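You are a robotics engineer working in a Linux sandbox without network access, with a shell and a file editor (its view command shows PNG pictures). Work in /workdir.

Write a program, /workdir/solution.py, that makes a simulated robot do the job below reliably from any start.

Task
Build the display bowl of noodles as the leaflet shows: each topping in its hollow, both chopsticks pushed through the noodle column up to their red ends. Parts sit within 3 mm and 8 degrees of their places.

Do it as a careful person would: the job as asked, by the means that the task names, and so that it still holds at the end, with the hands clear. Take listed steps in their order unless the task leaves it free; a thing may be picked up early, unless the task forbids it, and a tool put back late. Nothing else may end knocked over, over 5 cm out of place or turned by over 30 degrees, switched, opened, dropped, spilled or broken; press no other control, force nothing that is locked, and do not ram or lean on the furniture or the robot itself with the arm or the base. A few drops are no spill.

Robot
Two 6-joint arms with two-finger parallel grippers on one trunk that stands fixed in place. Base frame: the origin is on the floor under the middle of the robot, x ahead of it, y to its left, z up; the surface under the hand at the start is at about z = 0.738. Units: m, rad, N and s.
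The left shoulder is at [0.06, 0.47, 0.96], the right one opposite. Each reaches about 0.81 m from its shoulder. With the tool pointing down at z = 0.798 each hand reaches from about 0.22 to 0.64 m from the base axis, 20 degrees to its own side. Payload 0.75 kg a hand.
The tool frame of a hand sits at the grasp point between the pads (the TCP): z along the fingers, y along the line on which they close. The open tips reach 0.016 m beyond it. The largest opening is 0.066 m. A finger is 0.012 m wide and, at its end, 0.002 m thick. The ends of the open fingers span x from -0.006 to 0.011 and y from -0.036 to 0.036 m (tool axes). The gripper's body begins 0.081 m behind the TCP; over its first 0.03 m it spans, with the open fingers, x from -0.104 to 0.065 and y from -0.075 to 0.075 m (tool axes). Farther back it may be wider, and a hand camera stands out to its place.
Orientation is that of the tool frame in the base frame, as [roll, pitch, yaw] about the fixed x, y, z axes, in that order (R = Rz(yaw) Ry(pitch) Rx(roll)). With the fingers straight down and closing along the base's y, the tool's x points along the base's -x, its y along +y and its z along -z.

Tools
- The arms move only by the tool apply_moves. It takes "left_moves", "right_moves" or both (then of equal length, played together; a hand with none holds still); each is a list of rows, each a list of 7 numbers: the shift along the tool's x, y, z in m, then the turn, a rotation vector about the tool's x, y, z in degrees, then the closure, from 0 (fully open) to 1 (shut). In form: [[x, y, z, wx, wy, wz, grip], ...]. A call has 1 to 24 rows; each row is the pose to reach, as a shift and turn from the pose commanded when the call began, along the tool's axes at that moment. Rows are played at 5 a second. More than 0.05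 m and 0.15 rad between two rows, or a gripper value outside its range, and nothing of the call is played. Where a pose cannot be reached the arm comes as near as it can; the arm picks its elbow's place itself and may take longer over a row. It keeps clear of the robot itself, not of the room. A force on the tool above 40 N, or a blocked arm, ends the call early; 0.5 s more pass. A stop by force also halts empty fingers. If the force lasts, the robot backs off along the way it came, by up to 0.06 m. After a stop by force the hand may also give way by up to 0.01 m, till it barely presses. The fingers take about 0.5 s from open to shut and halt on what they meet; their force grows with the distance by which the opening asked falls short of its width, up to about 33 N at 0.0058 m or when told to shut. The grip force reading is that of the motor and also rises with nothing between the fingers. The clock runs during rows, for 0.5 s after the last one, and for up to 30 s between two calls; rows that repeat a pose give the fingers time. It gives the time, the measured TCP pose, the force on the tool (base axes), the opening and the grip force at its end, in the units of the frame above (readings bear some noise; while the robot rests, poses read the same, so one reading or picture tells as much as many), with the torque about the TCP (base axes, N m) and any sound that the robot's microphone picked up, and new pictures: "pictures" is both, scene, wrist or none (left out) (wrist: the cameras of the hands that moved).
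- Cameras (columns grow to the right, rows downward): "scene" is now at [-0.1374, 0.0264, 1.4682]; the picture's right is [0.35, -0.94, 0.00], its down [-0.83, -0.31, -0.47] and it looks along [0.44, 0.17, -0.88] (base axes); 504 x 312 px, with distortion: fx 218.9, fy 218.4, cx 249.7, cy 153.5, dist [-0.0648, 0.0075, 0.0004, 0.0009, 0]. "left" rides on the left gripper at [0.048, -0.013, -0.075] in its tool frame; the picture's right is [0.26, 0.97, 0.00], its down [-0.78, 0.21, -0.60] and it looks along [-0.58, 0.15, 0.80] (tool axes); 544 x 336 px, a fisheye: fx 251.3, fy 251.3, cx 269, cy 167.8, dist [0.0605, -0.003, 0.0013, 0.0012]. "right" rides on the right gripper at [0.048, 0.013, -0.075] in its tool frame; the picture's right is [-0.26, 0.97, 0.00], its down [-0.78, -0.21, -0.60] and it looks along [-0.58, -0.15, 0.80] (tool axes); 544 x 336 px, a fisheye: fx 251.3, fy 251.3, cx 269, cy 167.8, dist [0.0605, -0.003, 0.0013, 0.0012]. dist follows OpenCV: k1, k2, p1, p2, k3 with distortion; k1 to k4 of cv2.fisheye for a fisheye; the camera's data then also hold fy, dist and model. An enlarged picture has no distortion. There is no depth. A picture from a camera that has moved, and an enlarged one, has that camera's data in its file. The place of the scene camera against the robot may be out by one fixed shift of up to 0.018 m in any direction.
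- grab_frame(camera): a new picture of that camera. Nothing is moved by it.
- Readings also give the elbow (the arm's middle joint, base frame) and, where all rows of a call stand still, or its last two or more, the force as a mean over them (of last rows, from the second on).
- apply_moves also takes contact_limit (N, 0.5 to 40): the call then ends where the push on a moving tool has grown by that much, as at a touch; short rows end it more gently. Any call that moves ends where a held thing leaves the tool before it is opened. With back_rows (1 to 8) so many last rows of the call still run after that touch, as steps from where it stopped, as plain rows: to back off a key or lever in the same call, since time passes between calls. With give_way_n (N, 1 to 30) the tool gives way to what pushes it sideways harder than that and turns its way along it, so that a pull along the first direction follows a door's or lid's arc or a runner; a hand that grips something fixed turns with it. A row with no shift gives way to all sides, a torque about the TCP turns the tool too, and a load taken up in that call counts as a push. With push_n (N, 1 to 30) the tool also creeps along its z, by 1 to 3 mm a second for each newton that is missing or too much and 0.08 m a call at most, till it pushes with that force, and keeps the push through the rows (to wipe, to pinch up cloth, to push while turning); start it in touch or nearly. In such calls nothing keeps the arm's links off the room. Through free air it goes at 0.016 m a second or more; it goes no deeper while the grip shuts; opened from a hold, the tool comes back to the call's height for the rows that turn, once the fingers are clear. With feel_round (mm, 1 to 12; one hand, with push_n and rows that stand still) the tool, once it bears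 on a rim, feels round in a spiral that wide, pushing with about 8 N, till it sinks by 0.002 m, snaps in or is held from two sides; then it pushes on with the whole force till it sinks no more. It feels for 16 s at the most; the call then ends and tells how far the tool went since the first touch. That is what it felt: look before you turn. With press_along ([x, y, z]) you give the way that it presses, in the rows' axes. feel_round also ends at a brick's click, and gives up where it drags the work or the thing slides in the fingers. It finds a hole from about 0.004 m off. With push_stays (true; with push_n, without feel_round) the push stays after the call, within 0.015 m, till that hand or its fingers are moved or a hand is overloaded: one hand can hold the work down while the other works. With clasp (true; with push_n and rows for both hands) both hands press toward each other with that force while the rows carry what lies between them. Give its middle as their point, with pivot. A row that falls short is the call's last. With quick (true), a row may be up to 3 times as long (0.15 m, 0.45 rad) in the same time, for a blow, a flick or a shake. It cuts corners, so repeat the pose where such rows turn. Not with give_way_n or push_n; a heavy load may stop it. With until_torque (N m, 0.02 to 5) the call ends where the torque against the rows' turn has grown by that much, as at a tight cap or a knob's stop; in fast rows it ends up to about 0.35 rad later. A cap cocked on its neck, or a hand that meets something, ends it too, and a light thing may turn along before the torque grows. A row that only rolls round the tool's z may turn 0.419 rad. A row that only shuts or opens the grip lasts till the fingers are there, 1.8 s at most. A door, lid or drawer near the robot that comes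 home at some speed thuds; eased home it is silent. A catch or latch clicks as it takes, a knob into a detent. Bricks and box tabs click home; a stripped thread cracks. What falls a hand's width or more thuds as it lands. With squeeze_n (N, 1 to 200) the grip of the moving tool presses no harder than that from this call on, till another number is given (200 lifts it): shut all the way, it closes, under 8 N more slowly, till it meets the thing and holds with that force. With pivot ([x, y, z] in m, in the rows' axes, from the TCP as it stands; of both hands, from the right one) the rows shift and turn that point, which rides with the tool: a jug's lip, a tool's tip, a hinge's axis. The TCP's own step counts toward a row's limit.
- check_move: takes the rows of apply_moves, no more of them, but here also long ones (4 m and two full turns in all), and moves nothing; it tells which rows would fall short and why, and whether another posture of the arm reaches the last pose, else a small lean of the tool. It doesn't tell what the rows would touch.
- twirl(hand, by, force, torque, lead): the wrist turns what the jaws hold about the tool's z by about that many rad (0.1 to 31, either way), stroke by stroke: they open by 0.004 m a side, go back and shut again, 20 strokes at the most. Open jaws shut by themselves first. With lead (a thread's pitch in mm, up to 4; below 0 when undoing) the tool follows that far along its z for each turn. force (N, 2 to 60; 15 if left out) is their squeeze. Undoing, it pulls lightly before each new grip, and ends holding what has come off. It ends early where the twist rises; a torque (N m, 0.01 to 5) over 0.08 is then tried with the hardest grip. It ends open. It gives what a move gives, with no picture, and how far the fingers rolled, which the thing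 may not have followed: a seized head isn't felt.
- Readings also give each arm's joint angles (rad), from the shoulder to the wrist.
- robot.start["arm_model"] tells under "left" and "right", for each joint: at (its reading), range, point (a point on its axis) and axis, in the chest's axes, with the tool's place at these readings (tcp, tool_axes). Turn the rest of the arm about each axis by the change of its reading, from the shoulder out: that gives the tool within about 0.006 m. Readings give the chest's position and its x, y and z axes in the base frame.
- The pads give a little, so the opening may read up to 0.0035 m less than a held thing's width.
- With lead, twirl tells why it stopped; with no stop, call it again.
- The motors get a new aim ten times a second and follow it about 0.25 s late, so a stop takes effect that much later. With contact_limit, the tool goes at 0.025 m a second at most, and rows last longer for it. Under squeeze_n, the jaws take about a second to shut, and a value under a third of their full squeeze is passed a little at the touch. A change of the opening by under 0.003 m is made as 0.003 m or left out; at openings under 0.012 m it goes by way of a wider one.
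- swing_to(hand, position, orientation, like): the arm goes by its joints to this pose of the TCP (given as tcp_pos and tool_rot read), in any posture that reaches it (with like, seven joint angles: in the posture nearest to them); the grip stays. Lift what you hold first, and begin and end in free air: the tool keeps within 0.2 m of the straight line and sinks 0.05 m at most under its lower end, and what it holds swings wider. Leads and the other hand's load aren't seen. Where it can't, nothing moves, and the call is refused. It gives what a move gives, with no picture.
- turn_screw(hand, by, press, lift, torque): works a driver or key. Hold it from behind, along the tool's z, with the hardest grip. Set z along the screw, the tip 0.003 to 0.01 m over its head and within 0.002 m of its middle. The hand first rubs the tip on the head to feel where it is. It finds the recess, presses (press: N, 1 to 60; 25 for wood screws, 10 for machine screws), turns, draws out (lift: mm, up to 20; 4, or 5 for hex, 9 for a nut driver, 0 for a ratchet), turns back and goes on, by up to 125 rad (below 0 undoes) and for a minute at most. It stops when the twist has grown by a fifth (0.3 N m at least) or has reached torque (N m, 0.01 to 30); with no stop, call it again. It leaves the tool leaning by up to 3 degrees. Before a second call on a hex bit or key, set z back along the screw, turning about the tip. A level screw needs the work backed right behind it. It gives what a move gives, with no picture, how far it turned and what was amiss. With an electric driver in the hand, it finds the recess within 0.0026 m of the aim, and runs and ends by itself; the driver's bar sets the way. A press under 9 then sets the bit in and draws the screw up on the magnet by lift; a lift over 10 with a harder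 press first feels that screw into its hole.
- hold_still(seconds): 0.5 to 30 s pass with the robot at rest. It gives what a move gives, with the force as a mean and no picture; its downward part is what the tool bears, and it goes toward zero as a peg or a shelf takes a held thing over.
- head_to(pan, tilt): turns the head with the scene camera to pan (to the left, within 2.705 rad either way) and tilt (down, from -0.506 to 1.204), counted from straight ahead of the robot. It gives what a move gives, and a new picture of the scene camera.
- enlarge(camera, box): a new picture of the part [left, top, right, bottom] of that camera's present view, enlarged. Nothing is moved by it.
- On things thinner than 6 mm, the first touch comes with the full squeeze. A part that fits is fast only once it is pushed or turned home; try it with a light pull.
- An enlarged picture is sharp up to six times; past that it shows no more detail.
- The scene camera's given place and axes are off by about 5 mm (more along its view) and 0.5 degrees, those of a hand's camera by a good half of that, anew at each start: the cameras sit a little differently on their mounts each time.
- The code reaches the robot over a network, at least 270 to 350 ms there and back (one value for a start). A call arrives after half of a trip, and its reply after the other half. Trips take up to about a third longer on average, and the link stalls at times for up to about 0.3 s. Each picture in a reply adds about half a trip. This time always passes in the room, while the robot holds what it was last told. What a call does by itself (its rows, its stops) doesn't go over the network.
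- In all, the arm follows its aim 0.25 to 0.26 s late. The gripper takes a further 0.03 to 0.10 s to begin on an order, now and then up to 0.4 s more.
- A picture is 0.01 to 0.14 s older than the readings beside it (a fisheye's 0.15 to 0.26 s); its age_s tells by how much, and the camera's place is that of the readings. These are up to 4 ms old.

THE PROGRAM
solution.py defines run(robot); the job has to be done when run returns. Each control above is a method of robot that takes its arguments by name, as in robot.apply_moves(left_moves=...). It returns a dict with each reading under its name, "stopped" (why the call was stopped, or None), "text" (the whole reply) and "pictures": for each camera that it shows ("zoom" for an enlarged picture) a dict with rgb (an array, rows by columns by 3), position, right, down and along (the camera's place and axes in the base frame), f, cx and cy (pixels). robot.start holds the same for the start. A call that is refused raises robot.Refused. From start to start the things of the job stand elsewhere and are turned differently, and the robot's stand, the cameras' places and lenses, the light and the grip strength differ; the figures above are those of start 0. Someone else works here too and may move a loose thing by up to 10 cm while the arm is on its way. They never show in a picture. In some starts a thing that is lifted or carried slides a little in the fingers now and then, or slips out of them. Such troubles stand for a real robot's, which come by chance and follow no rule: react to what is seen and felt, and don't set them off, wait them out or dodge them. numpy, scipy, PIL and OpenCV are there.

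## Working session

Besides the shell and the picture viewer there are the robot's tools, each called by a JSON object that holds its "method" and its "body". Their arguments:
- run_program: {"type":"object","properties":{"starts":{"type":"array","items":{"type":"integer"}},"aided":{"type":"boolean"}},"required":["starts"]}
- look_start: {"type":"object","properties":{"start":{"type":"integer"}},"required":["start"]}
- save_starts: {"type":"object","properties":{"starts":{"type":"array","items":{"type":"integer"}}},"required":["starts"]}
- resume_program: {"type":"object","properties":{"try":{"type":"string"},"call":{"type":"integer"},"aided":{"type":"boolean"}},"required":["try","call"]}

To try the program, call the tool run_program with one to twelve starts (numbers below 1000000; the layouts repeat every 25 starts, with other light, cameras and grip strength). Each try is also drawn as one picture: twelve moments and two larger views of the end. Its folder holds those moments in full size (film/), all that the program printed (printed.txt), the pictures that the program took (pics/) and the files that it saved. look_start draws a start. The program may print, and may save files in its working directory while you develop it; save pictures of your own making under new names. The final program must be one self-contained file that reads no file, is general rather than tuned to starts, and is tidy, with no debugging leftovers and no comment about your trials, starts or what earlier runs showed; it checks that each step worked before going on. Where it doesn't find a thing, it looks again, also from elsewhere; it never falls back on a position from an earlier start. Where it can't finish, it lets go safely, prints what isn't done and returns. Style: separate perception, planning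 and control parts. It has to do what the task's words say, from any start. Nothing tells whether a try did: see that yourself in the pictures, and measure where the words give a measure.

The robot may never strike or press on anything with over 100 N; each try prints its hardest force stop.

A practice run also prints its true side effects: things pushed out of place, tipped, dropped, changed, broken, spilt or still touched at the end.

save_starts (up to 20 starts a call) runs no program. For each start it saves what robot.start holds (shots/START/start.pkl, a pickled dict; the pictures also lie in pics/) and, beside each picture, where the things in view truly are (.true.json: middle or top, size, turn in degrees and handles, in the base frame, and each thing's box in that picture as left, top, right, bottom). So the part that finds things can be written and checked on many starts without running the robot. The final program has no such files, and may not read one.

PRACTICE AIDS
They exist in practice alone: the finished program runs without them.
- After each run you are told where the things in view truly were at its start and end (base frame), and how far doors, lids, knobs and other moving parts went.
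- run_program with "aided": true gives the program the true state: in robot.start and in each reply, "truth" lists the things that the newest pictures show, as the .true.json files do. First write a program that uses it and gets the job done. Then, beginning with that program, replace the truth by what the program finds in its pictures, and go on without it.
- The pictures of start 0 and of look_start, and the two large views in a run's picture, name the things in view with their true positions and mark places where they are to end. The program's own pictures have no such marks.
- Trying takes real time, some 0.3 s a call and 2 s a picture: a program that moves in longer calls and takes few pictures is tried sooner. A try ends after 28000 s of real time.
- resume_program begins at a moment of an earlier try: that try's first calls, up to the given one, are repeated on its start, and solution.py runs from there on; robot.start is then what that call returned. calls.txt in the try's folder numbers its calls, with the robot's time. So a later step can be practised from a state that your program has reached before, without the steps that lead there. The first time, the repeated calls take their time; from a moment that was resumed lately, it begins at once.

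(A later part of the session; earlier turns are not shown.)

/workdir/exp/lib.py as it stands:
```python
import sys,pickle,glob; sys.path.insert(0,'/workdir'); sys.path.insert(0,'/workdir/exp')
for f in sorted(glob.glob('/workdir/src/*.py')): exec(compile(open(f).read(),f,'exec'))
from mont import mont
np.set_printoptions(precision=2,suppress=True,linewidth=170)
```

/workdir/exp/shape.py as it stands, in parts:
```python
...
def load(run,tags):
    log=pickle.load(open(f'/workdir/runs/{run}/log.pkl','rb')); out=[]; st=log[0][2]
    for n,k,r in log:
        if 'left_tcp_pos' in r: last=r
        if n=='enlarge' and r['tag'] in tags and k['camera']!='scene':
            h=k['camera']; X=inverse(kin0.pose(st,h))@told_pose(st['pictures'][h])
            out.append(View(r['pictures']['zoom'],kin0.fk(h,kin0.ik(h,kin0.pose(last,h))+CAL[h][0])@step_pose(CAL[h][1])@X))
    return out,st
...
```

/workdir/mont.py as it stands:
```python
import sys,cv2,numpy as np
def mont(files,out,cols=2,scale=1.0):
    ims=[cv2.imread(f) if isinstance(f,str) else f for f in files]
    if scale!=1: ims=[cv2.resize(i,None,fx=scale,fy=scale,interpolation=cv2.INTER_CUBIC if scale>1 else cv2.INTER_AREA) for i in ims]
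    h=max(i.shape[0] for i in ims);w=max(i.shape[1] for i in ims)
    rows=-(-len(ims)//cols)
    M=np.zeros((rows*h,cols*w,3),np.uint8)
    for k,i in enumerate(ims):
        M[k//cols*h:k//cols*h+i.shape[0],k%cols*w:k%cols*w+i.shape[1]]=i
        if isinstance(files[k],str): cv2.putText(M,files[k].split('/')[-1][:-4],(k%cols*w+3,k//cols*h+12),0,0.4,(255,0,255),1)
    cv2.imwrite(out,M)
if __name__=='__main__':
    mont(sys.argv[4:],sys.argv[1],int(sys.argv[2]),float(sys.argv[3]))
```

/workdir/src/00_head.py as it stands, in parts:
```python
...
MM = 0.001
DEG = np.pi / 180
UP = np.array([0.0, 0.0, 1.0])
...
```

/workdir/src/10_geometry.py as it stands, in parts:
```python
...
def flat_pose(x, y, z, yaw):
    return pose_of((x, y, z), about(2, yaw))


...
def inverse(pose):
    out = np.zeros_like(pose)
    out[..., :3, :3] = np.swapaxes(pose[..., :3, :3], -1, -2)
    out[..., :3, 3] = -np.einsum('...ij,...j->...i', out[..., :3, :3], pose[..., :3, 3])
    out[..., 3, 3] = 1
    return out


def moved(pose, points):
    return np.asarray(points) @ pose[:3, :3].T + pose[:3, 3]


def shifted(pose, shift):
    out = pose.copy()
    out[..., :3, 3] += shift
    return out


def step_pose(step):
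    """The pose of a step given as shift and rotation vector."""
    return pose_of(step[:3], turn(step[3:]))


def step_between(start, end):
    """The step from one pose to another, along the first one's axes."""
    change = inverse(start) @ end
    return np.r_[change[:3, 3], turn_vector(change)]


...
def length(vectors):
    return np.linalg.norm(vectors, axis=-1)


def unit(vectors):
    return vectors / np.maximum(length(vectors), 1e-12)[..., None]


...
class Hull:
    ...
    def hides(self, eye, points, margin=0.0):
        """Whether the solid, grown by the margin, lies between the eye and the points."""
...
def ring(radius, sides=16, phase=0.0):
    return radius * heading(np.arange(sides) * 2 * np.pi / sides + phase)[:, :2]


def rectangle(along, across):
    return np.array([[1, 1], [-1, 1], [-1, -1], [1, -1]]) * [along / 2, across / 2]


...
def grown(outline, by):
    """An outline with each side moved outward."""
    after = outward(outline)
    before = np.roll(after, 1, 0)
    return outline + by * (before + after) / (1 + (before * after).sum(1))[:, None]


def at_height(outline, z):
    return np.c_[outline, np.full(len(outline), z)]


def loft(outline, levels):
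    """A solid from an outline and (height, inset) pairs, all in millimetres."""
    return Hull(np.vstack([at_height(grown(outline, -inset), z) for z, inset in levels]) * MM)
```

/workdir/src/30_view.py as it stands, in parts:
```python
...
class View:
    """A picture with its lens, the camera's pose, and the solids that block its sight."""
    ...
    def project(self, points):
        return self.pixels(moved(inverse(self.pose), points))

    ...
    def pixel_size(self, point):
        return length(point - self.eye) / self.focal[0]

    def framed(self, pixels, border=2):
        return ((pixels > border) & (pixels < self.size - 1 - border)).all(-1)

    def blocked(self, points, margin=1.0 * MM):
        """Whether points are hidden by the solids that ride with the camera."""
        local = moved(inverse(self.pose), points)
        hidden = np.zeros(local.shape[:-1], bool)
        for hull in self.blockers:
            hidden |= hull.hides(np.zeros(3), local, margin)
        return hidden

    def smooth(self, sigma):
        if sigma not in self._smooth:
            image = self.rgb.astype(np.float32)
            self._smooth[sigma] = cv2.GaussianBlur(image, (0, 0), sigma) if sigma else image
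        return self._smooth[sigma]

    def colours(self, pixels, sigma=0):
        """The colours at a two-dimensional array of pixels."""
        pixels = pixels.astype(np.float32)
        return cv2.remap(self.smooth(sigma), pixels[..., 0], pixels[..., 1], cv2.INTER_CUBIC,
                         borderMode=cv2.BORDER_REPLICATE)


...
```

View /workdir/pics/a.png

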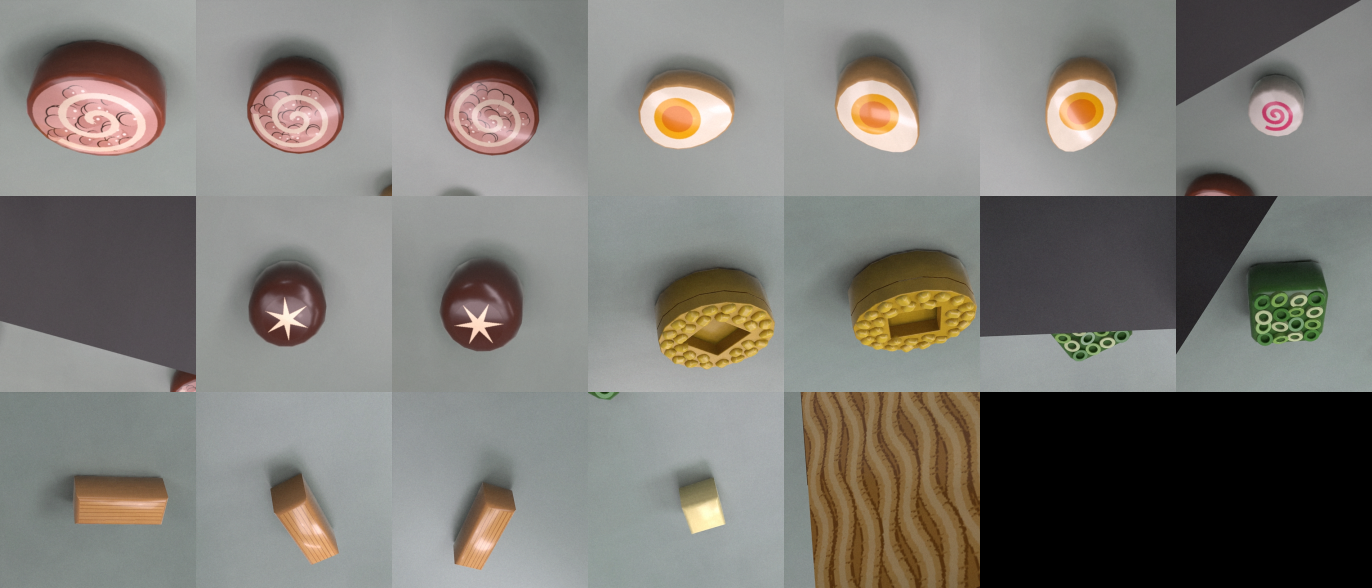

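View /workdir/pics/b.png

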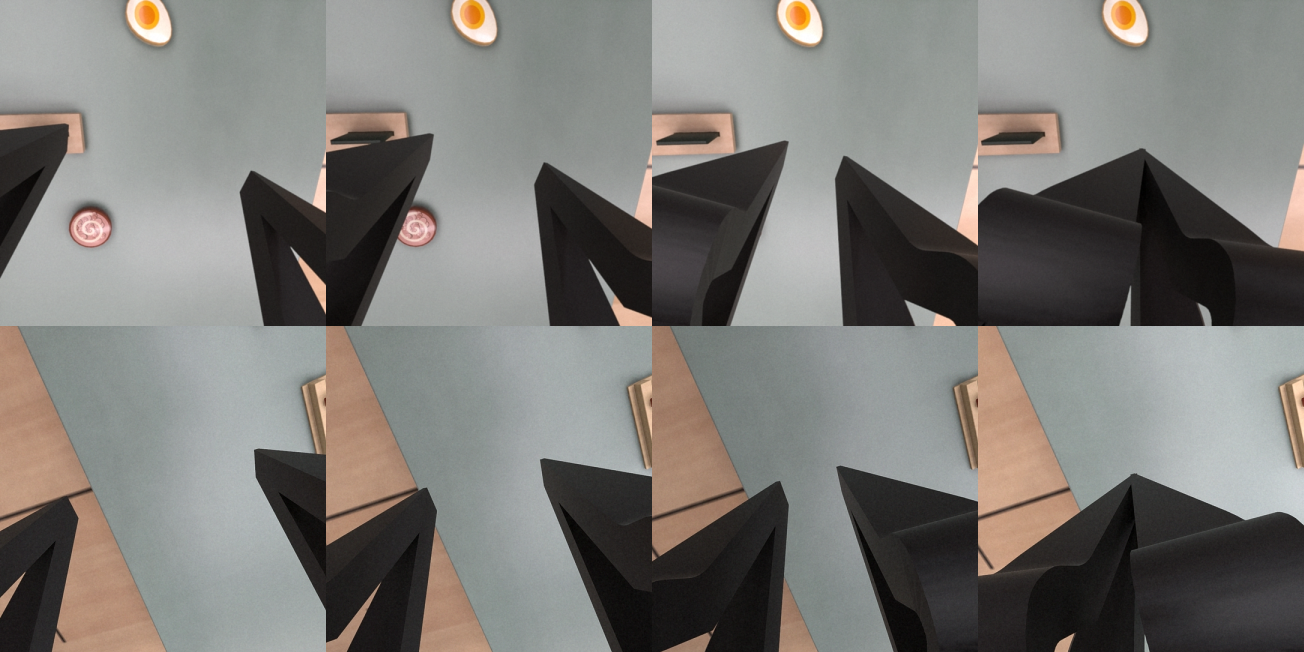

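```bash
cd /workdir && cat > src/32_edges.py <<'E'
# ======================================================================================
# Perception: fitting a known shape to the edges in pictures
# ======================================================================================

@dataclass
class Fit:
    """A pose, the share of the shape's lines that were found there, and its covariance."""
    pose: np.ndarray
    support: float
    spread: np.ndarray = None


def shown_points(view, shape, pose, count=220, hidden=None):
    """Points on the lines of a shape that a view shows, with the lines' directions."""
    eye = moved(inverse(pose), view.eye)
    lines = shape.lines(eye)
    sizes = length(lines[:, 1] - lines[:, 0])
    ends = np.cumsum(sizes)
    for crowd in (3, 30):
        run = (np.arange(count * crowd) + 0.5) * ends[-1] / (count * crowd)
        line = np.searchsorted(ends, run)
        along = unit(lines[line, 1] - lines[line, 0])
        points = lines[line, 1] - along * (ends[line] - run)[:, None]
        placed = moved(pose, points)
        keep = view.framed(view.project(placed), 4) & ~view.blocked(placed)
        for solid in shape.solids:
            keep &= ~solid.hides(eye, points, -0.3 * MM)
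        if hidden is not None:
            keep &= ~hidden(view, placed)
        if keep.sum() >= count:
            break
    chosen = np.flatnonzero(keep)[::max(1, keep.sum() // count)]
    return points[chosen], along[chosen]


def across_lines(view, pose, points, along):
    """The pixels of points on lines, and the directions across those lines."""
    pixels = view.project(moved(pose, points))
    way = unit(view.project(moved(pose, points + 0.1 * MM * along)) - pixels)
    return pixels, np.c_[-way[:, 1], way[:, 0]]


def edge_peaks(view, pixels, across, reach):
    """The offsets and the strengths, from 0 to 1, of the edges across each pixel."""
    stride = max(1.0, reach / 12)
    steps = np.arange(-np.ceil(reach / stride) - 2, np.ceil(reach / stride) + 3) * stride
    sideways = np.c_[across[:, 1], -across[:, 0]]
    line = pixels[:, None] + across[:, None] * steps[:, None]
    sigma = round(0.8 * stride, 1)
    colours = np.mean([view.colours(line + sideways[:, None] * s * stride, sigma) for s in (-3, -1.5, 0, 1.5, 3)], 0)
    slope = length(colours[:, 2:] - colours[:, :-2])
    before, middle, after = slope[:, :-2], slope[:, 1:-1], slope[:, 2:]
    peak = (middle > before) & (middle >= after)
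    offsets = steps[2:-2] + stride * peak * 0.5 * (after - before) / np.maximum(2 * middle - before - after, 1e-6)
    faint = 4.0 + 2.5 * np.percentile(slope, 30)
    rival = 0.35 * middle.max(1, keepdims=True)
    return offsets, peak * middle ** 2 / (middle ** 2 + faint ** 2 + rival ** 2)


def fit_edges(views, shape, pose, leeway, reach=1.5 * MM, prior=None, hidden=None):
    """Moves a shape onto the edges near it.

    The leeway is how far it may lie from the prior pose, along and about its own axes.
    """
    prior = pose if prior is None else prior
    nudges = [step_pose(step) for step in np.eye(6) * 1e-5]
    stiffness = np.diag(1 / np.square(leeway))
    for stage in (1.0, 0.5, 0.25, 0.0):
        sights = []
        for view in views:
            points, along = shown_points(view, shape, pose, hidden=hidden)
            if len(points) < 12:
                continue
            size = view.pixel_size(moved(pose, points.mean(0)))
            width = max(stage * reach / size, 4.0)
            pixels, across = across_lines(view, pose, points, along)
            sights.append((view, points, pixels, across, width, *edge_peaks(view, pixels, across, width)))
        if not sights:
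            return Fit(pose, 0.0, np.diag(np.square(leeway)))
        for narrow in (0.6, 0.45, 0.35, 0.3, 0.25):
            normal, pull, found = stiffness.copy(), -stiffness @ step_between(prior, pose), []
            for view, points, pixels, across, width, offsets, strengths in sights:
                now, *nudged = (((view.project(moved(p, points)) - pixels) * across).sum(1)
                                for p in [pose] + [pose @ nudge for nudge in nudges])
                slopes = (np.array(nudged) - now).T / 1e-5
                miss = offsets - now[:, None]
                likely = strengths * np.exp(-0.5 * (miss / (narrow * width)) ** 2)
                share = likely / (likely.sum(1, keepdims=True) + 0.25)
                trust = 0.1 / (narrow * width) ** 2
                normal += trust * (slopes.T * share.sum(1)) @ slopes
                pull += trust * slopes.T @ (share * miss).sum(1)
                found.append((strengths * (np.abs(miss) < 1.6)).max(1))
            pose = pose @ step_pose(np.linalg.solve(normal, pull))
    return Fit(pose, float(np.concatenate(found).mean()), np.linalg.inv(normal))


def edge_scores(view, shape, pose, shifts, blur, hidden=None):
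    """How well a shape meets the edges of a view at each of many shifts."""
    points, along = shown_points(view, shape, pose, 110, hidden)
    if len(points) < 12:
        return np.zeros(len(shifts))
    _, across = across_lines(view, pose, points, along)
    sigma = round(max(0.7, blur / view.pixel_size(pose[:3, 3])), 1)
    pixels = view.project(moved(pose, points) + shifts[:, None])
    slope = length(view.colours(pixels + sigma * across, sigma, True) - view.colours(pixels - sigma * across, sigma, True))
    return (view.framed(pixels) * slope / (slope + 25.0)).mean(1)


def shift_grid(reach, step, axes):
    """Shifts within a reach in the plane of two axes."""
    run = np.arange(-round(reach / step), round(reach / step) + 1) * step
    grid = np.array(list(itertools.product(run, run)))
    return grid[length(grid) <= reach * 1.01] @ np.asarray(axes)


def search_edges(view, shape, poses, shifts, blur, leeway, hidden=None, keep=3):
    """Tries poses at many shifts, fits the most promising ones and gives the best fit."""
    scores = np.array([edge_scores(view, shape, pose, shifts, blur, hidden) for pose in poses])
    fits = []
    for index in np.argsort(-scores.max(1))[:keep]:
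        start = shifted(poses[index], shifts[scores[index].argmax()])
        fits.append(fit_edges([view], shape, start, leeway, 3 * blur, hidden=hidden))
    return max(fits, key=lambda fit: fit.support)
E
python3 - <<'E'
import re
s=open('/workdir/src/30_view.py').read()
s=s.replace('''    def colours(self, pixels, sigma=0):
        """The colours at a two-dimensional array of pixels."""
        pixels = pixels.astype(np.float32)
        return cv2.remap(self.smooth(sigma), pixels[..., 0], pixels[..., 1], cv2.INTER_CUBIC,
                         borderMode=cv2.BORDER_REPLICATE)''','''    def colours(self, pixels, sigma=0, rough=False):
        """The colours at a two-dimensional array of pixels."""
        pixels = pixels.astype(np.float32)
        return cv2.remap(self.smooth(sigma), pixels[..., 0], pixels[..., 1],
                         cv2.INTER_LINEAR if rough else cv2.INTER_CUBIC, borderMode=cv2.BORDER_REPLICATE)''')
open('/workdir/src/30_view.py','w').write(s)
E
cat > /tmp/v.py <<'E'
exec(open('/workdir/exp/lib.py').read())
import shape as S
V,st=S.load('006_start7',('part',)); V2,_=S.load('009_start7',('side',))
for i,t in enumerate(st['truth']): print(i,t['name'],t['centre'],t['yaw'])
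def crop(v,c,r):
    p=v.project(np.array(c)); R=r/v.pixel_size(np.array(c)); M=np.array([[R/220,0,p[0]-R],[0,R/220,p[1]-R]]); return cv2.warpAffine(v.rgb[...,::-1],M,(440,440),flags=cv2.WARP_INVERSE_MAP|cv2.INTER_CUBIC)
mont([v.rgb[...,::-1] for v in (V[0],V2[0],V[1],V2[4],V[3],V2[6])],'pics/a.png',3,0.9)
E
python3 /tmp/v.py
```

```text
0 red display bowl [0.395, 0.059, 0.78] 90.0
1 plastic pork slice [0.287, 0.254, 0.746] -43.0
2 plastic pork slice [0.59, 0.414, 0.746] -152.0
3 plastic pork slice [0.282, 0.416, 0.746] -69.0
4 plastic egg half [0.69, 0.262, 0.747] 67.0
5 plastic egg half [0.372, 0.48, 0.747] 49.0
6 plastic fish cake [0.239, 0.332, 0.746] 5.0
7 plastic fish cake [0.422, 0.249, 0.746] 141.0
8 plastic mushroom [0.575, 0.29, 0.748] 6.0
9 plastic sweetcorn heap [0.651, -0.321, 0.745] -126.0
10 plastic butter cube [0.33, -0.237, 0.745] 171.0
11 plastic spring onion heap [0.248, -0.24, 0.745] 32.0
12 plastic bamboo shoot [0.584, -0.03, 0.746] 73.0
13 plastic bamboo shoot [0.371, -0.39, 0.746] 26.0
14 plastic seaweed sheet [0.485, 0.296, 0.775] -87.0
15 plastic seaweed sheet [0.481, 0.376, 0.775] -87.0
```

View /workdir/pics/a.png

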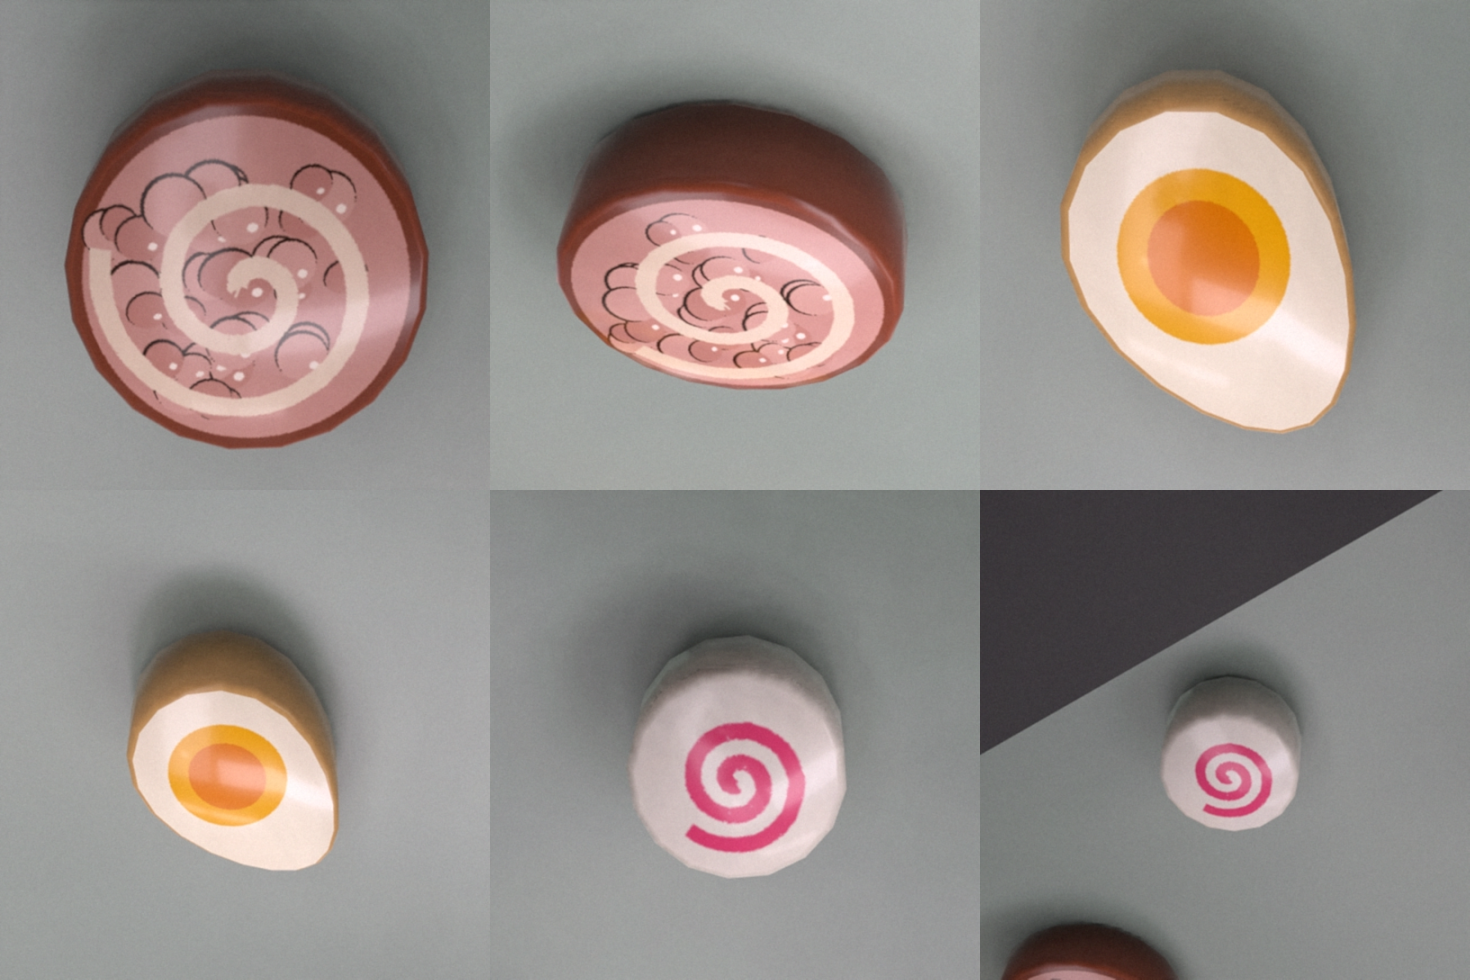

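```bash
cd /workdir && cat >> /tmp/v.py <<'E'
def cc(v,f):
    h=int(272*f); return cv2.resize(v.rgb[272-h:272+h,272-h:272+h,::-1],(400,400),interpolation=cv2.INTER_CUBIC)
mont([cc(V[4],.7),cc(V2[9],.6),cc(V[8],.9),cc(V2[10],1),cc(V[10],.8),cc(V2[13],.7),cc(V[12],.8),cc(V2[14],.7),cc(V2[15],.75),cc(V[14],.5),cc(V2[17],.45),cc(V[6],1)],'pics/a.png',4,1)
E
python3 /tmp/v.py >/dev/null
```

```text
(no output)
```

View /workdir/pics/a.png

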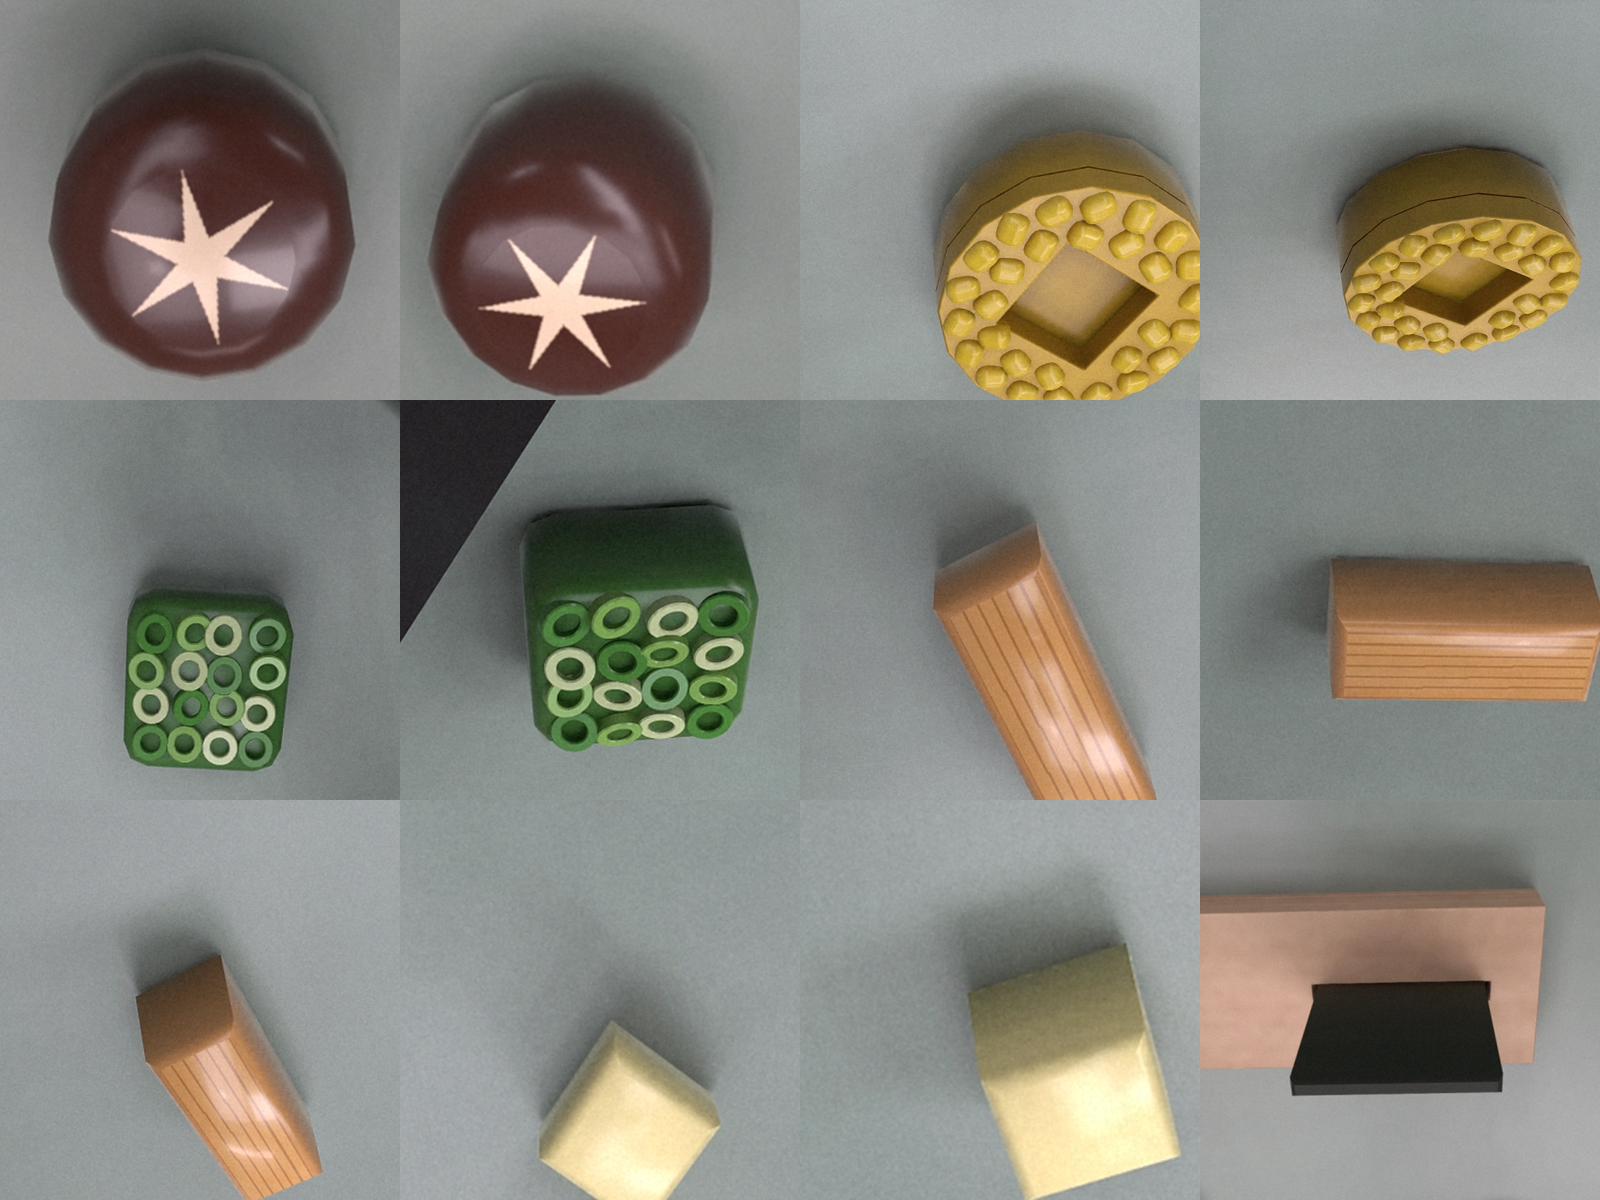

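```bash
cd /workdir && cat > src/15_shape.py <<'E'
class Shape:
    """What a thing looks like: convex solids, and lines that are drawn on it.

    Each mark is a chain of points in millimetres with the normal of the face it lies on.
    Edges inside the outline show only on solids with flat-shaded faces.
    """

    def __init__(self, solids, marks=(), flat=False):
        self.solids = solids
        edges = [(*edge, flat and edge[2] @ edge[3] < 0.8) for solid in solids for edge in solid.edges]
        for chain, normal in marks:
            edges += [(a * MM, b * MM, normal, normal, True) for a, b in zip(chain, chain[1:])]
        self.ends = np.array([edge[:2] for edge in edges])
        self.normals = np.array([edge[2:4] for edge in edges], float)
        self.sharp = np.array([edge[4] for edge in edges])
        self.corners = np.vstack([solid.corners for solid in solids] or [self.ends[:, 0]])

    def lines(self, eye):
        """The ends of the lines that face an eye."""
        facing = np.einsum('efk,ek->ef', self.normals, eye - self.ends[:, 0]) > 0
        return self.ends[np.where(self.sharp, facing.any(1), facing[:, 0] != facing[:, 1])]


def loop(outline, z):
    """A closed mark on a level face."""
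    return at_height(np.vstack([outline, outline[:1]]), z), UP


E
cat > exp/sfit.py <<'E'
"""dev: fit shape parameters over many views"""
exec(open('/workdir/exp/lib.py').read())
import shape as S
def reView(v,bl=()): return View(dict(rgb=v.rgb,f=v.focal[0],fy=v.focal[1],cx=v.centre[0],cy=v.centre[1],model=v.lens,dist=v.dist),v.pose,bl)
def draw(v,sh,T,size=400,r=None,hidden=None):
    pts,_=shown_points(v,sh,T,500,hidden); P=v.project(moved(T,pts)); lo,hi=P.min(0),P.max(0); c=(lo+hi)/2; R=(hi-lo).max()*0.56+2; k=R*2/size
    im=cv2.warpAffine(v.rgb[...,::-1],np.array([[k,0,c[0]-R],[0,k,c[1]-R]]),(size,size),flags=cv2.WARP_INVERSE_MAP|cv2.INTER_CUBIC)
    for p in (P-c+R)/k: 
        if 0<=p.min() and p.max()<size-1: im[int(round(p[1])),int(round(p[0]))]=(255,255,0)
    return im
def sfit(views,build,th0,poses,sig,iters=(14,10,7,5,4,3,3),leeway=(0.6e-3,0.6e-3,0.5e-3,0.003,0.003,0.004),groups=None):
    """poses: one per group; each view has own small error"""
    names=list(th0); th=np.array([th0[k] for k in names],float); t0=th.copy(); n=len(th); groups=groups or [0]*len(views); G=max(groups)+1
    sig=np.array([sig.get(k,1.0) for k in names]); z=np.r_[th,np.zeros(4*G+6*len(views))]
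    def T(z,j):
        g=z[n+4*groups[j]:][:4]; return poses[groups[j]]@flat_pose(*g[:3]*MM,g[3]*DEG)@step_pose(z[n+4*G+6*j:][:6]*leeway)
    for w in iters:
        sh=build(**dict(zip(names,z[:n]))); obs=[]
        for j,v in enumerate(views):
            p,a=shown_points(v,sh,T(z,j),300); px,ac=across_lines(v,T(z,j),p,a); o,s=edge_peaks(v,px,ac,w)
            l=s*np.exp(-0.5*(o/(0.6*w))**2); b=l.argmax(1); i=np.arange(len(b)); ok=l[i,b]>0.2
            obs.append(((px+ac*o[i,b][:,None])[ok],ac[ok],np.sqrt(s[i,b][ok])))
        def f(z):
            sh=build(**dict(zip(names,z[:n]))); out=[]
            for j,v in enumerate(views):
                Tj=T(z,j); L=v.project(moved(Tj,sh.lines(moved(inverse(Tj),v.eye)))); e,ac,s=obs[j]; d=L[:,1]-L[:,0]; u=unit(d); nn=np.c_[-u[:,1],u[:,0]]
                r=e[:,None]-L[:,0]; t=np.clip((r*d).sum(-1)/np.maximum((d*d).sum(-1),1e-9),0,1); dist=length(r-t[...,None]*d)+8*(1-abs(ac@nn.T)); k=dist.argmin(1)
                out.append((r[np.arange(len(k)),k]*nn[k]).sum(1)*np.sign((nn[k]*ac).sum(1))*s)
            out=np.concatenate(out); c=max(0.6,w/4); out=np.sign(out)*c*np.sqrt(np.log1p((out/c)**2))
            return np.r_[out*0.5,(z[:n]-t0)/sig,z[n:n+4*G]*np.tile([0.2,0.2,0.5,0.2],G),z[n+4*G:]]
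        def jac(z):
            f0=f(z); return np.array([(f(z+d)-f0)/0.01 for d in np.eye(len(z))*0.01]).T
        s=least_squares(f,z,jac,max_nfev=4); z=s.x
    sd=np.sqrt(np.diag(np.linalg.inv(s.jac.T@s.jac)))
    print('  '.join(f'{k}={z[i]:.2f}({sd[i]:.2f})' for i,k in enumerate(names)),'| pose',z[n:n+4*G],'med',np.median(abs(s.fun))*2)
    return build(**dict(zip(names,z[:n]))),[T(z,j) for j in range(len(views))]
def ortho(v,T,z,half,res=0.1):
    g=np.arange(-half,half,res); X,Y=np.meshgrid(g,-g); return v.colours(v.project(moved(T,np.stack([X,Y,0*X+z],-1)*MM))).clip(0,255).astype(np.uint8)[...,::-1]
E
cat > exp/s1.py <<'E'
exec(open('/workdir/exp/sfit.py').read())
V,st=S.load('006_start7',('part',)); V2,_=S.load('009_start7',('side',)); V=[reView(v) for v in V]; V2=[reView(v) for v in V2]; tr=st['truth']
def prism(o,h,b,i): return loft(o,[(0,0),(h-b,0),(h,i)])
def eggo(a,b,k):
    t=np.arange(16)*np.pi/8; return np.c_[a*np.cos(t),b*np.sin(t)*(1-k*np.cos(t))]
def star(R,r,ph): return ring(1,12,ph*DEG)*np.tile([R,r],6)[:,None]
def octo(s,c): h=s/2; return np.array([[h,h-c],[h-c,h],[c-h,h],[-h,h-c],[-h,c-h],[c-h,-h],[h-c,-h],[h,c-h]])
J={
'pork':(3,V2[0:3],lambda R,h,b,i,r:Shape([prism(ring(R),h,b,i)],[loop(ring(r,48),h)]),dict(R=24.5,h=16,b=1.5,i=1.2,r=22)),
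'egg':(5,V2[3:6],lambda a,w,k,h,b,i,y,r,r2:Shape([prism(eggo(a,w,k),h,b,i)],[loop(grown(eggo(a,w,k),-i),h),loop(ring(r,40)+[y,0],h),loop(ring(r2,40)+[y,0],h)]),dict(a=25,w=17.5,k=0.18,h=18,b=1,i=0.8,y=-3,r=11.5,r2=7.5)),
'fish':(6,[V2[6],V[3]],lambda R,h,b,i:Shape([prism(ring(R),h,b,i)]),dict(R=14.5,h=16,b=1.2,i=1)),
'mush':(8,V2[8:10]+V[4:6],lambda R,h1,h2,i2,h,i,sR,sr,ph:Shape([loft(ring(R),[(0,0),(h1,0),(h2,i2),(h,i)])],[loop(star(sR,sr,ph),h)]),dict(R=17.5,h1=12,h2=17.5,i2=2.5,h=21,i=8,sR=9.5,sr=2.5,ph=0)),
'corn':(9,V2[10:12]+V[8:10],lambda R,h,h1,s:Shape([loft(ring(R),[(0,0),(h,0)])],[loop(ring(R),h),loop(rectangle(s,s),h)]),dict(R=20.5,h=14,h1=9,s=17.5)),
'onion':(11,[V2[13]]+V[10:12],lambda s,c,h,b,i:Shape([prism(octo(s,c),h,b,i)]),dict(s=32,c=3,h=14,b=1.5,i=1.2)),
'bamboo':(13,V2[14:17],lambda l,w,h,b,i:Shape([prism(rectangle(l,w),h,b,i)]),dict(l=40,w=15,h=17,b=1.5,i=1.2)),
'butter':(10,[V2[17]]+V[14:16],lambda s,h,b,i:Shape([prism(rectangle(s,s),h,b,i)]),dict(s=16,h=16,b=1.2,i=1)),
}
ims=[]; out={}
for nm in sys.argv[1:]:
    i,vs,build,th=J[nm]; t=tr[i]; T0=flat_pose(*t['centre'][:2],t['foot_top_z'][0],t['yaw']*DEG)
    if nm=='pork': vs=vs+[V[0]]
    sh=build(**th); P=[]
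    for v in vs:
        yaws=[0,np.pi] if nm=='egg' else [0,np.pi/6] if nm=='mush' else [0]
        f=search_edges(v,sh,[T0@flat_pose(0,0,0,y) for y in yaws],shift_grid(0.012,0.0005,np.eye(3)[:2]),0.4*MM,[5*MM,5*MM,1*MM,.003,.003,.03]); P.append(f.pose); print(nm,round(f.support,2),step_between(T0,f.pose)*[1e3,1e3,1e3,57,57,57])
    keep=[k for k in range(len(vs)) if length(P[k][:3,3]-T0[:3,3])<0.009]; vs=[vs[k] for k in keep]; P=[P[k] for k in keep]
    sh,Ts=sfit(vs,build,th,P,dict(k=0.05,ph=10),groups=list(range(len(vs))))
    ims+=[draw(v,sh,T) for v,T in list(zip(vs,Ts))[:2]]; out[nm]=(vs,Ts)
    pickle.dump([(v.rgb,v.focal,v.centre,v.pose,T) for v,T in zip(vs,Ts)],open(f'/tmp/fit_{nm}.pkl','wb'))
mont(ims,'pics/a.png',4,1)
E
time python3 exp/s1.py pork egg fish mush corn onion bamboo butter
```

```text
pork 0.56 [-3.01 -0.18  2.46  0.02 -0.14 -0.01]
pork 0.42 [-1.7   0.18  0.09  0.04  0.04 -0.54]
pork 0.41 [-0.61 -1.02  2.84  0.08  0.02 -0.42]
pork 0.56 [-1.6  -1.15  3.13  0.1  -0.05  0.03]
R=24.82(0.10)  h=15.59(0.15)  b=1.04(0.11)  i=1.06(0.14)  r=22.24(0.08) | pose [ 1.41  0.11 -0.51  0.48  1.07  1.36 -1.84 -2.77 -0.06  0.22 -0.14  0.6   0.43  0.64 -1.05  3.54] med 0.2783459033368683
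egg 0.47 [-0.86  0.22  0.15 -0.04  0.   -0.3 ]
egg 0.45 [-0.79  1.22  0.88 -0.04  0.01  0.11]
egg 0.36 [-0.67  1.3   0.65  0.02 -0.02  0.22]
a=24.85(0.04)  w=17.73(0.04)  k=0.21(0.00)  h=17.35(0.28)  b=0.96(0.04)  i=0.82(0.04)  y=-4.51(0.08)  r=11.71(0.06)  r2=7.64(0.09) | pose [ 0.25  0.09  0.77  0.05 -0.    0.43  1.11 -0.24 -0.2  -0.02  1.42 -0.3 ] med 0.4560319720566085
fish 0.58 [ 0.55  1.02  0.83  0.   -0.01  0.29]
fish 0.39 [-0.3   1.22  1.79  0.03  0.   -0.19]
R=14.98(0.09)  h=15.47(0.54)  b=1.75(0.50)  i=1.32(0.36) | pose [  0.2   -0.51  -0.14   8.33   0.07  -0.25   0.24 -10.65] med 0.15468836502790256
mush 0.28 [-0.06 -1.16  1.21  0.01 -0.01  1.11]
mush 0.3 [-1.87 -2.04  0.94 -0.01 -0.02 -1.66]
mush 0.29 [-0.53  0.94  0.81  0.   -0.   -0.21]
mush 0.26 [ 0.19 -1.73  0.91 -0.01 -0.   -1.65]
R=18.23(0.09)  h1=12.63(0.34)  h2=17.32(0.69)  i2=3.10(0.52)  h=18.58(0.31)  i=8.00(1.00)  sR=11.47(0.22)  sr=2.84(0.05)  ph=7.96(0.76) | pose [-0.1   0.45  0.24 -9.09  0.3   0.54  0.68 -6.29  0.6  -0.23  0.85 -7.81 -0.59  0.82  1.25 -6.43] med 0.21863793114277663
corn 0.29 [-13.68  -0.9   -0.66   0.02  -0.     0.37]
corn 0.31 [-12.35  -3.48   0.95   0.04   0.02   0.34]
corn 0.2 [-10.75  -4.35  -0.53  -0.01  -0.01   0.46]
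corn 0.23 [-12.39  -0.55   0.28   0.    -0.     0.29]Traceback (most recent call last):
  File "/workdir/exp/s1.py", line 27, in <module>
    sh,Ts=sfit(vs,build,th,P,dict(k=0.05,ph=10),groups=list(range(len(vs))))
          ~~~~^^^^^^^^^^^^^^^^^^^^^^^^^^^^^^^^^^^^^^^^^^^^^^^^^^^^^^^^^^^^^^
  File "<string>", line 13, in sfit
ValueError: max() iterable argument is empty

real	0m24.558s
user	0m31.305s
sys	0m0.290s
```

View /workdir/pics/a.png

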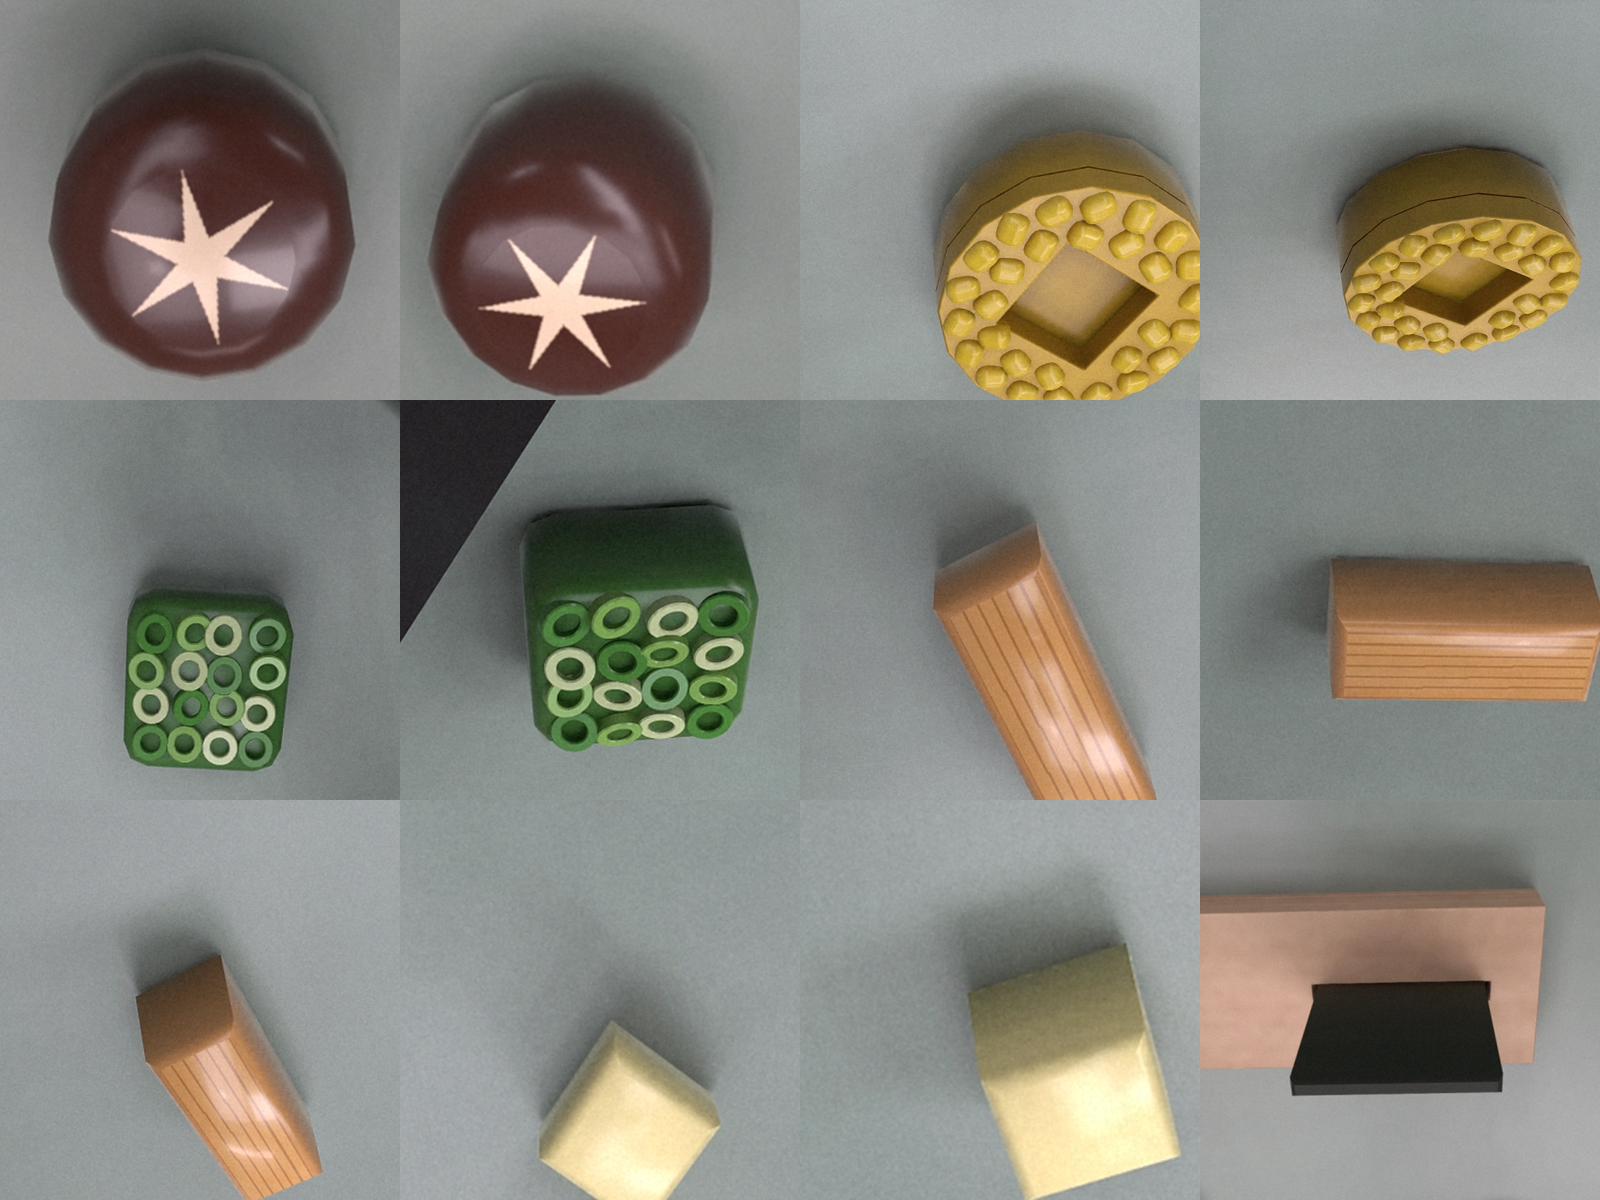

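```bash
cd /workdir && python3 - <<'E'
s=open('exp/s1.py').read()
s=s.replace("def prism","def g16(R): return ring(R,16,np.pi/16)\ndef prism",1).replace("prism(ring(R)","prism(g16(R)").replace("loft(ring(R)","loft(g16(R)").replace("loop(ring(R)","loop(g16(R)")
s=s.replace("R=24.5","R=25").replace("R=14.5","R=15").replace("R=17.5","R=18").replace("R=20.5","R=21").replace("a=25,w=17.5,k=0.18,h=18,b=1,i=0.8,y=-3","a=25,w=17.8,k=0.21,h=18,b=1,i=0.8,y=-4.5").replace("sR=9.5,sr=2.5","sR=11.3,sr=2.8")
s=s.replace("shift_grid(0.012,0.0005","shift_grid(0.022,0.0006").replace("<0.009]","<0.024]").replace("[5*MM,5*MM,1*MM,.003,.003,.03]","[5*MM,5*MM,2*MM,.003,.003,.05]")
s=s.replace("; print(nm,round(f.support,2),step_between(T0,f.pose)*[1e3,1e3,1e3,57,57,57])","\n    print(nm,[np.round(step_between(T0,p)[[0,1,2,5]]*[1e3,1e3,1e3,57],1).tolist() for p in P])")
s=s.replace("dict(k=0.05,ph=10)","dict(k=0.05,ph=10,R=0.01,l=0.01,a=0.01,**({'s':0.01} if nm!='corn' else {}))")
open('exp/s1.py','w').write(s)
E
time python3 exp/s1.py pork egg fish mush corn onion bamboo butter
```

```text
pork [[-2.4, -0.1, 2.0, -0.9], [-2.3, -1.8, 2.8, -0.2], [-1.4, 0.8, 0.7, -0.9], [-1.6, -1.2, 3.0, 0.5]]
R=25.00(0.01)  h=15.62(0.14)  b=1.18(0.10)  i=1.17(0.14)  r=22.31(0.04) | pose [ 1.31  0.16 -0.37 -0.86  0.8   1.12 -1.11 -2.13  0.53 -0.99  1.15 -3.69  0.46  0.78 -1.34  1.77] med 0.20597877503614487
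egg [[-0.9, -0.3, -0.9, -0.3], [-0.3, 1.0, 0.4, -0.1], [-0.4, 1.2, 0.8, -0.0]]
a=25.00(0.01)  w=17.86(0.07)  k=0.21(0.00)  h=17.40(0.29)  b=1.00(0.14)  i=0.86(0.04)  y=-4.55(0.08)  r=11.77(0.06)  r2=7.68(0.09) | pose [ 0.14 -0.17  0.42  0.06  0.06  0.16  0.64 -0.01  0.11  0.09  0.58 -0.4 ] med 0.4530149337874354
fish [[2.0, -0.7, -2.5, -0.5], [0.4, 0.6, -0.4, -0.4]]
R=15.00(0.01)  h=15.61(0.64)  b=1.57(0.63)  i=1.19(0.49) | pose [-0.6   0.6   1.65 -0.35 -0.29  0.27  1.42  0.39] med 0.15812411421461356
mush [[-0.3, -0.7, -0.8, -0.1], [-1.2, -0.1, 1.3, -0.1], [-1.3, 0.9, 4.9, -0.8], [-0.3, -1.3, -0.7, -0.1]]
R=18.00(0.01)  h1=13.57(0.22)  h2=17.19(0.50)  i2=2.11(0.34)  h=19.69(0.17)  i=8.00(1.00)  sR=11.39(0.22)  sr=2.78(0.05)  ph=0.07(0.60) | pose [-0.51  1.43  3.7  -0.07  0.22  0.39  1.73 -0.03  0.31  0.06 -1.4   0.62 -0.81  1.84  3.91 -0.08] med 0.16916764302677198
corn [[-18.8, 4.1, 0.5, 0.1], [-11.6, 8.7, 0.6, 0.7], [-15.3, -1.1, 2.8, 0.1], [-13.0, -0.2, 1.6, 0.8]]
R=21.01(0.01)  h=14.65(0.12)  h1=9.00(1.00)  s=17.71(0.06) | pose [ 6.44 -7.02  5.12  0.72 -0.11 -5.2   1.58 -1.97  2.81 -2.08  2.8   0.44  0.25 -2.8   3.91 -0.28] med 0.3101611651875494
onion [[6.5, 0.9, 1.2, 0.2], [8.0, 4.2, -0.2, 0.7], [9.0, 2.7, 1.0, 0.3]]
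s=32.00(0.01)  c=3.47(0.12)  h=15.15(0.49)  b=2.73(0.50)  i=1.50(0.55) | pose [-0.05  3.18  1.39 -0.25 -0.16  0.23  0.69  0.38 -0.42  0.21  0.96  0.28] med 0.5113177248410308
bamboo [[10.1, 3.9, 2.7, 0.2], [12.8, 2.9, 0.9, 0.9], [12.0, 4.7, 1.4, -0.2]]
l=40.00(0.01)  w=15.07(0.08)  h=16.50(0.39)  b=2.23(0.40)  i=1.51(0.34) | pose [-0.31  1.37  2.21 -0.04 -1.67  0.63  2.1  -0.25 -1.48 -0.69  2.47  0.46] med 0.22909532259187548
butter [[-4.1, -8.6, 0.2, 1.0], [-2.9, -9.3, 0.3, 0.1], [-4.5, -8.9, -0.3, -0.8]]
s=16.00(0.01)  h=15.10(0.71)  b=1.61(0.70)  i=1.48(1.00) | pose [ 0.75 -0.03  2.08 -0.2   0.52  0.49  2.91  0.04  1.29  0.5   3.44  0.66] med 0.11672281133457364
real	0m35.281s
user	0m46.753s
sys	0m0.748s
```

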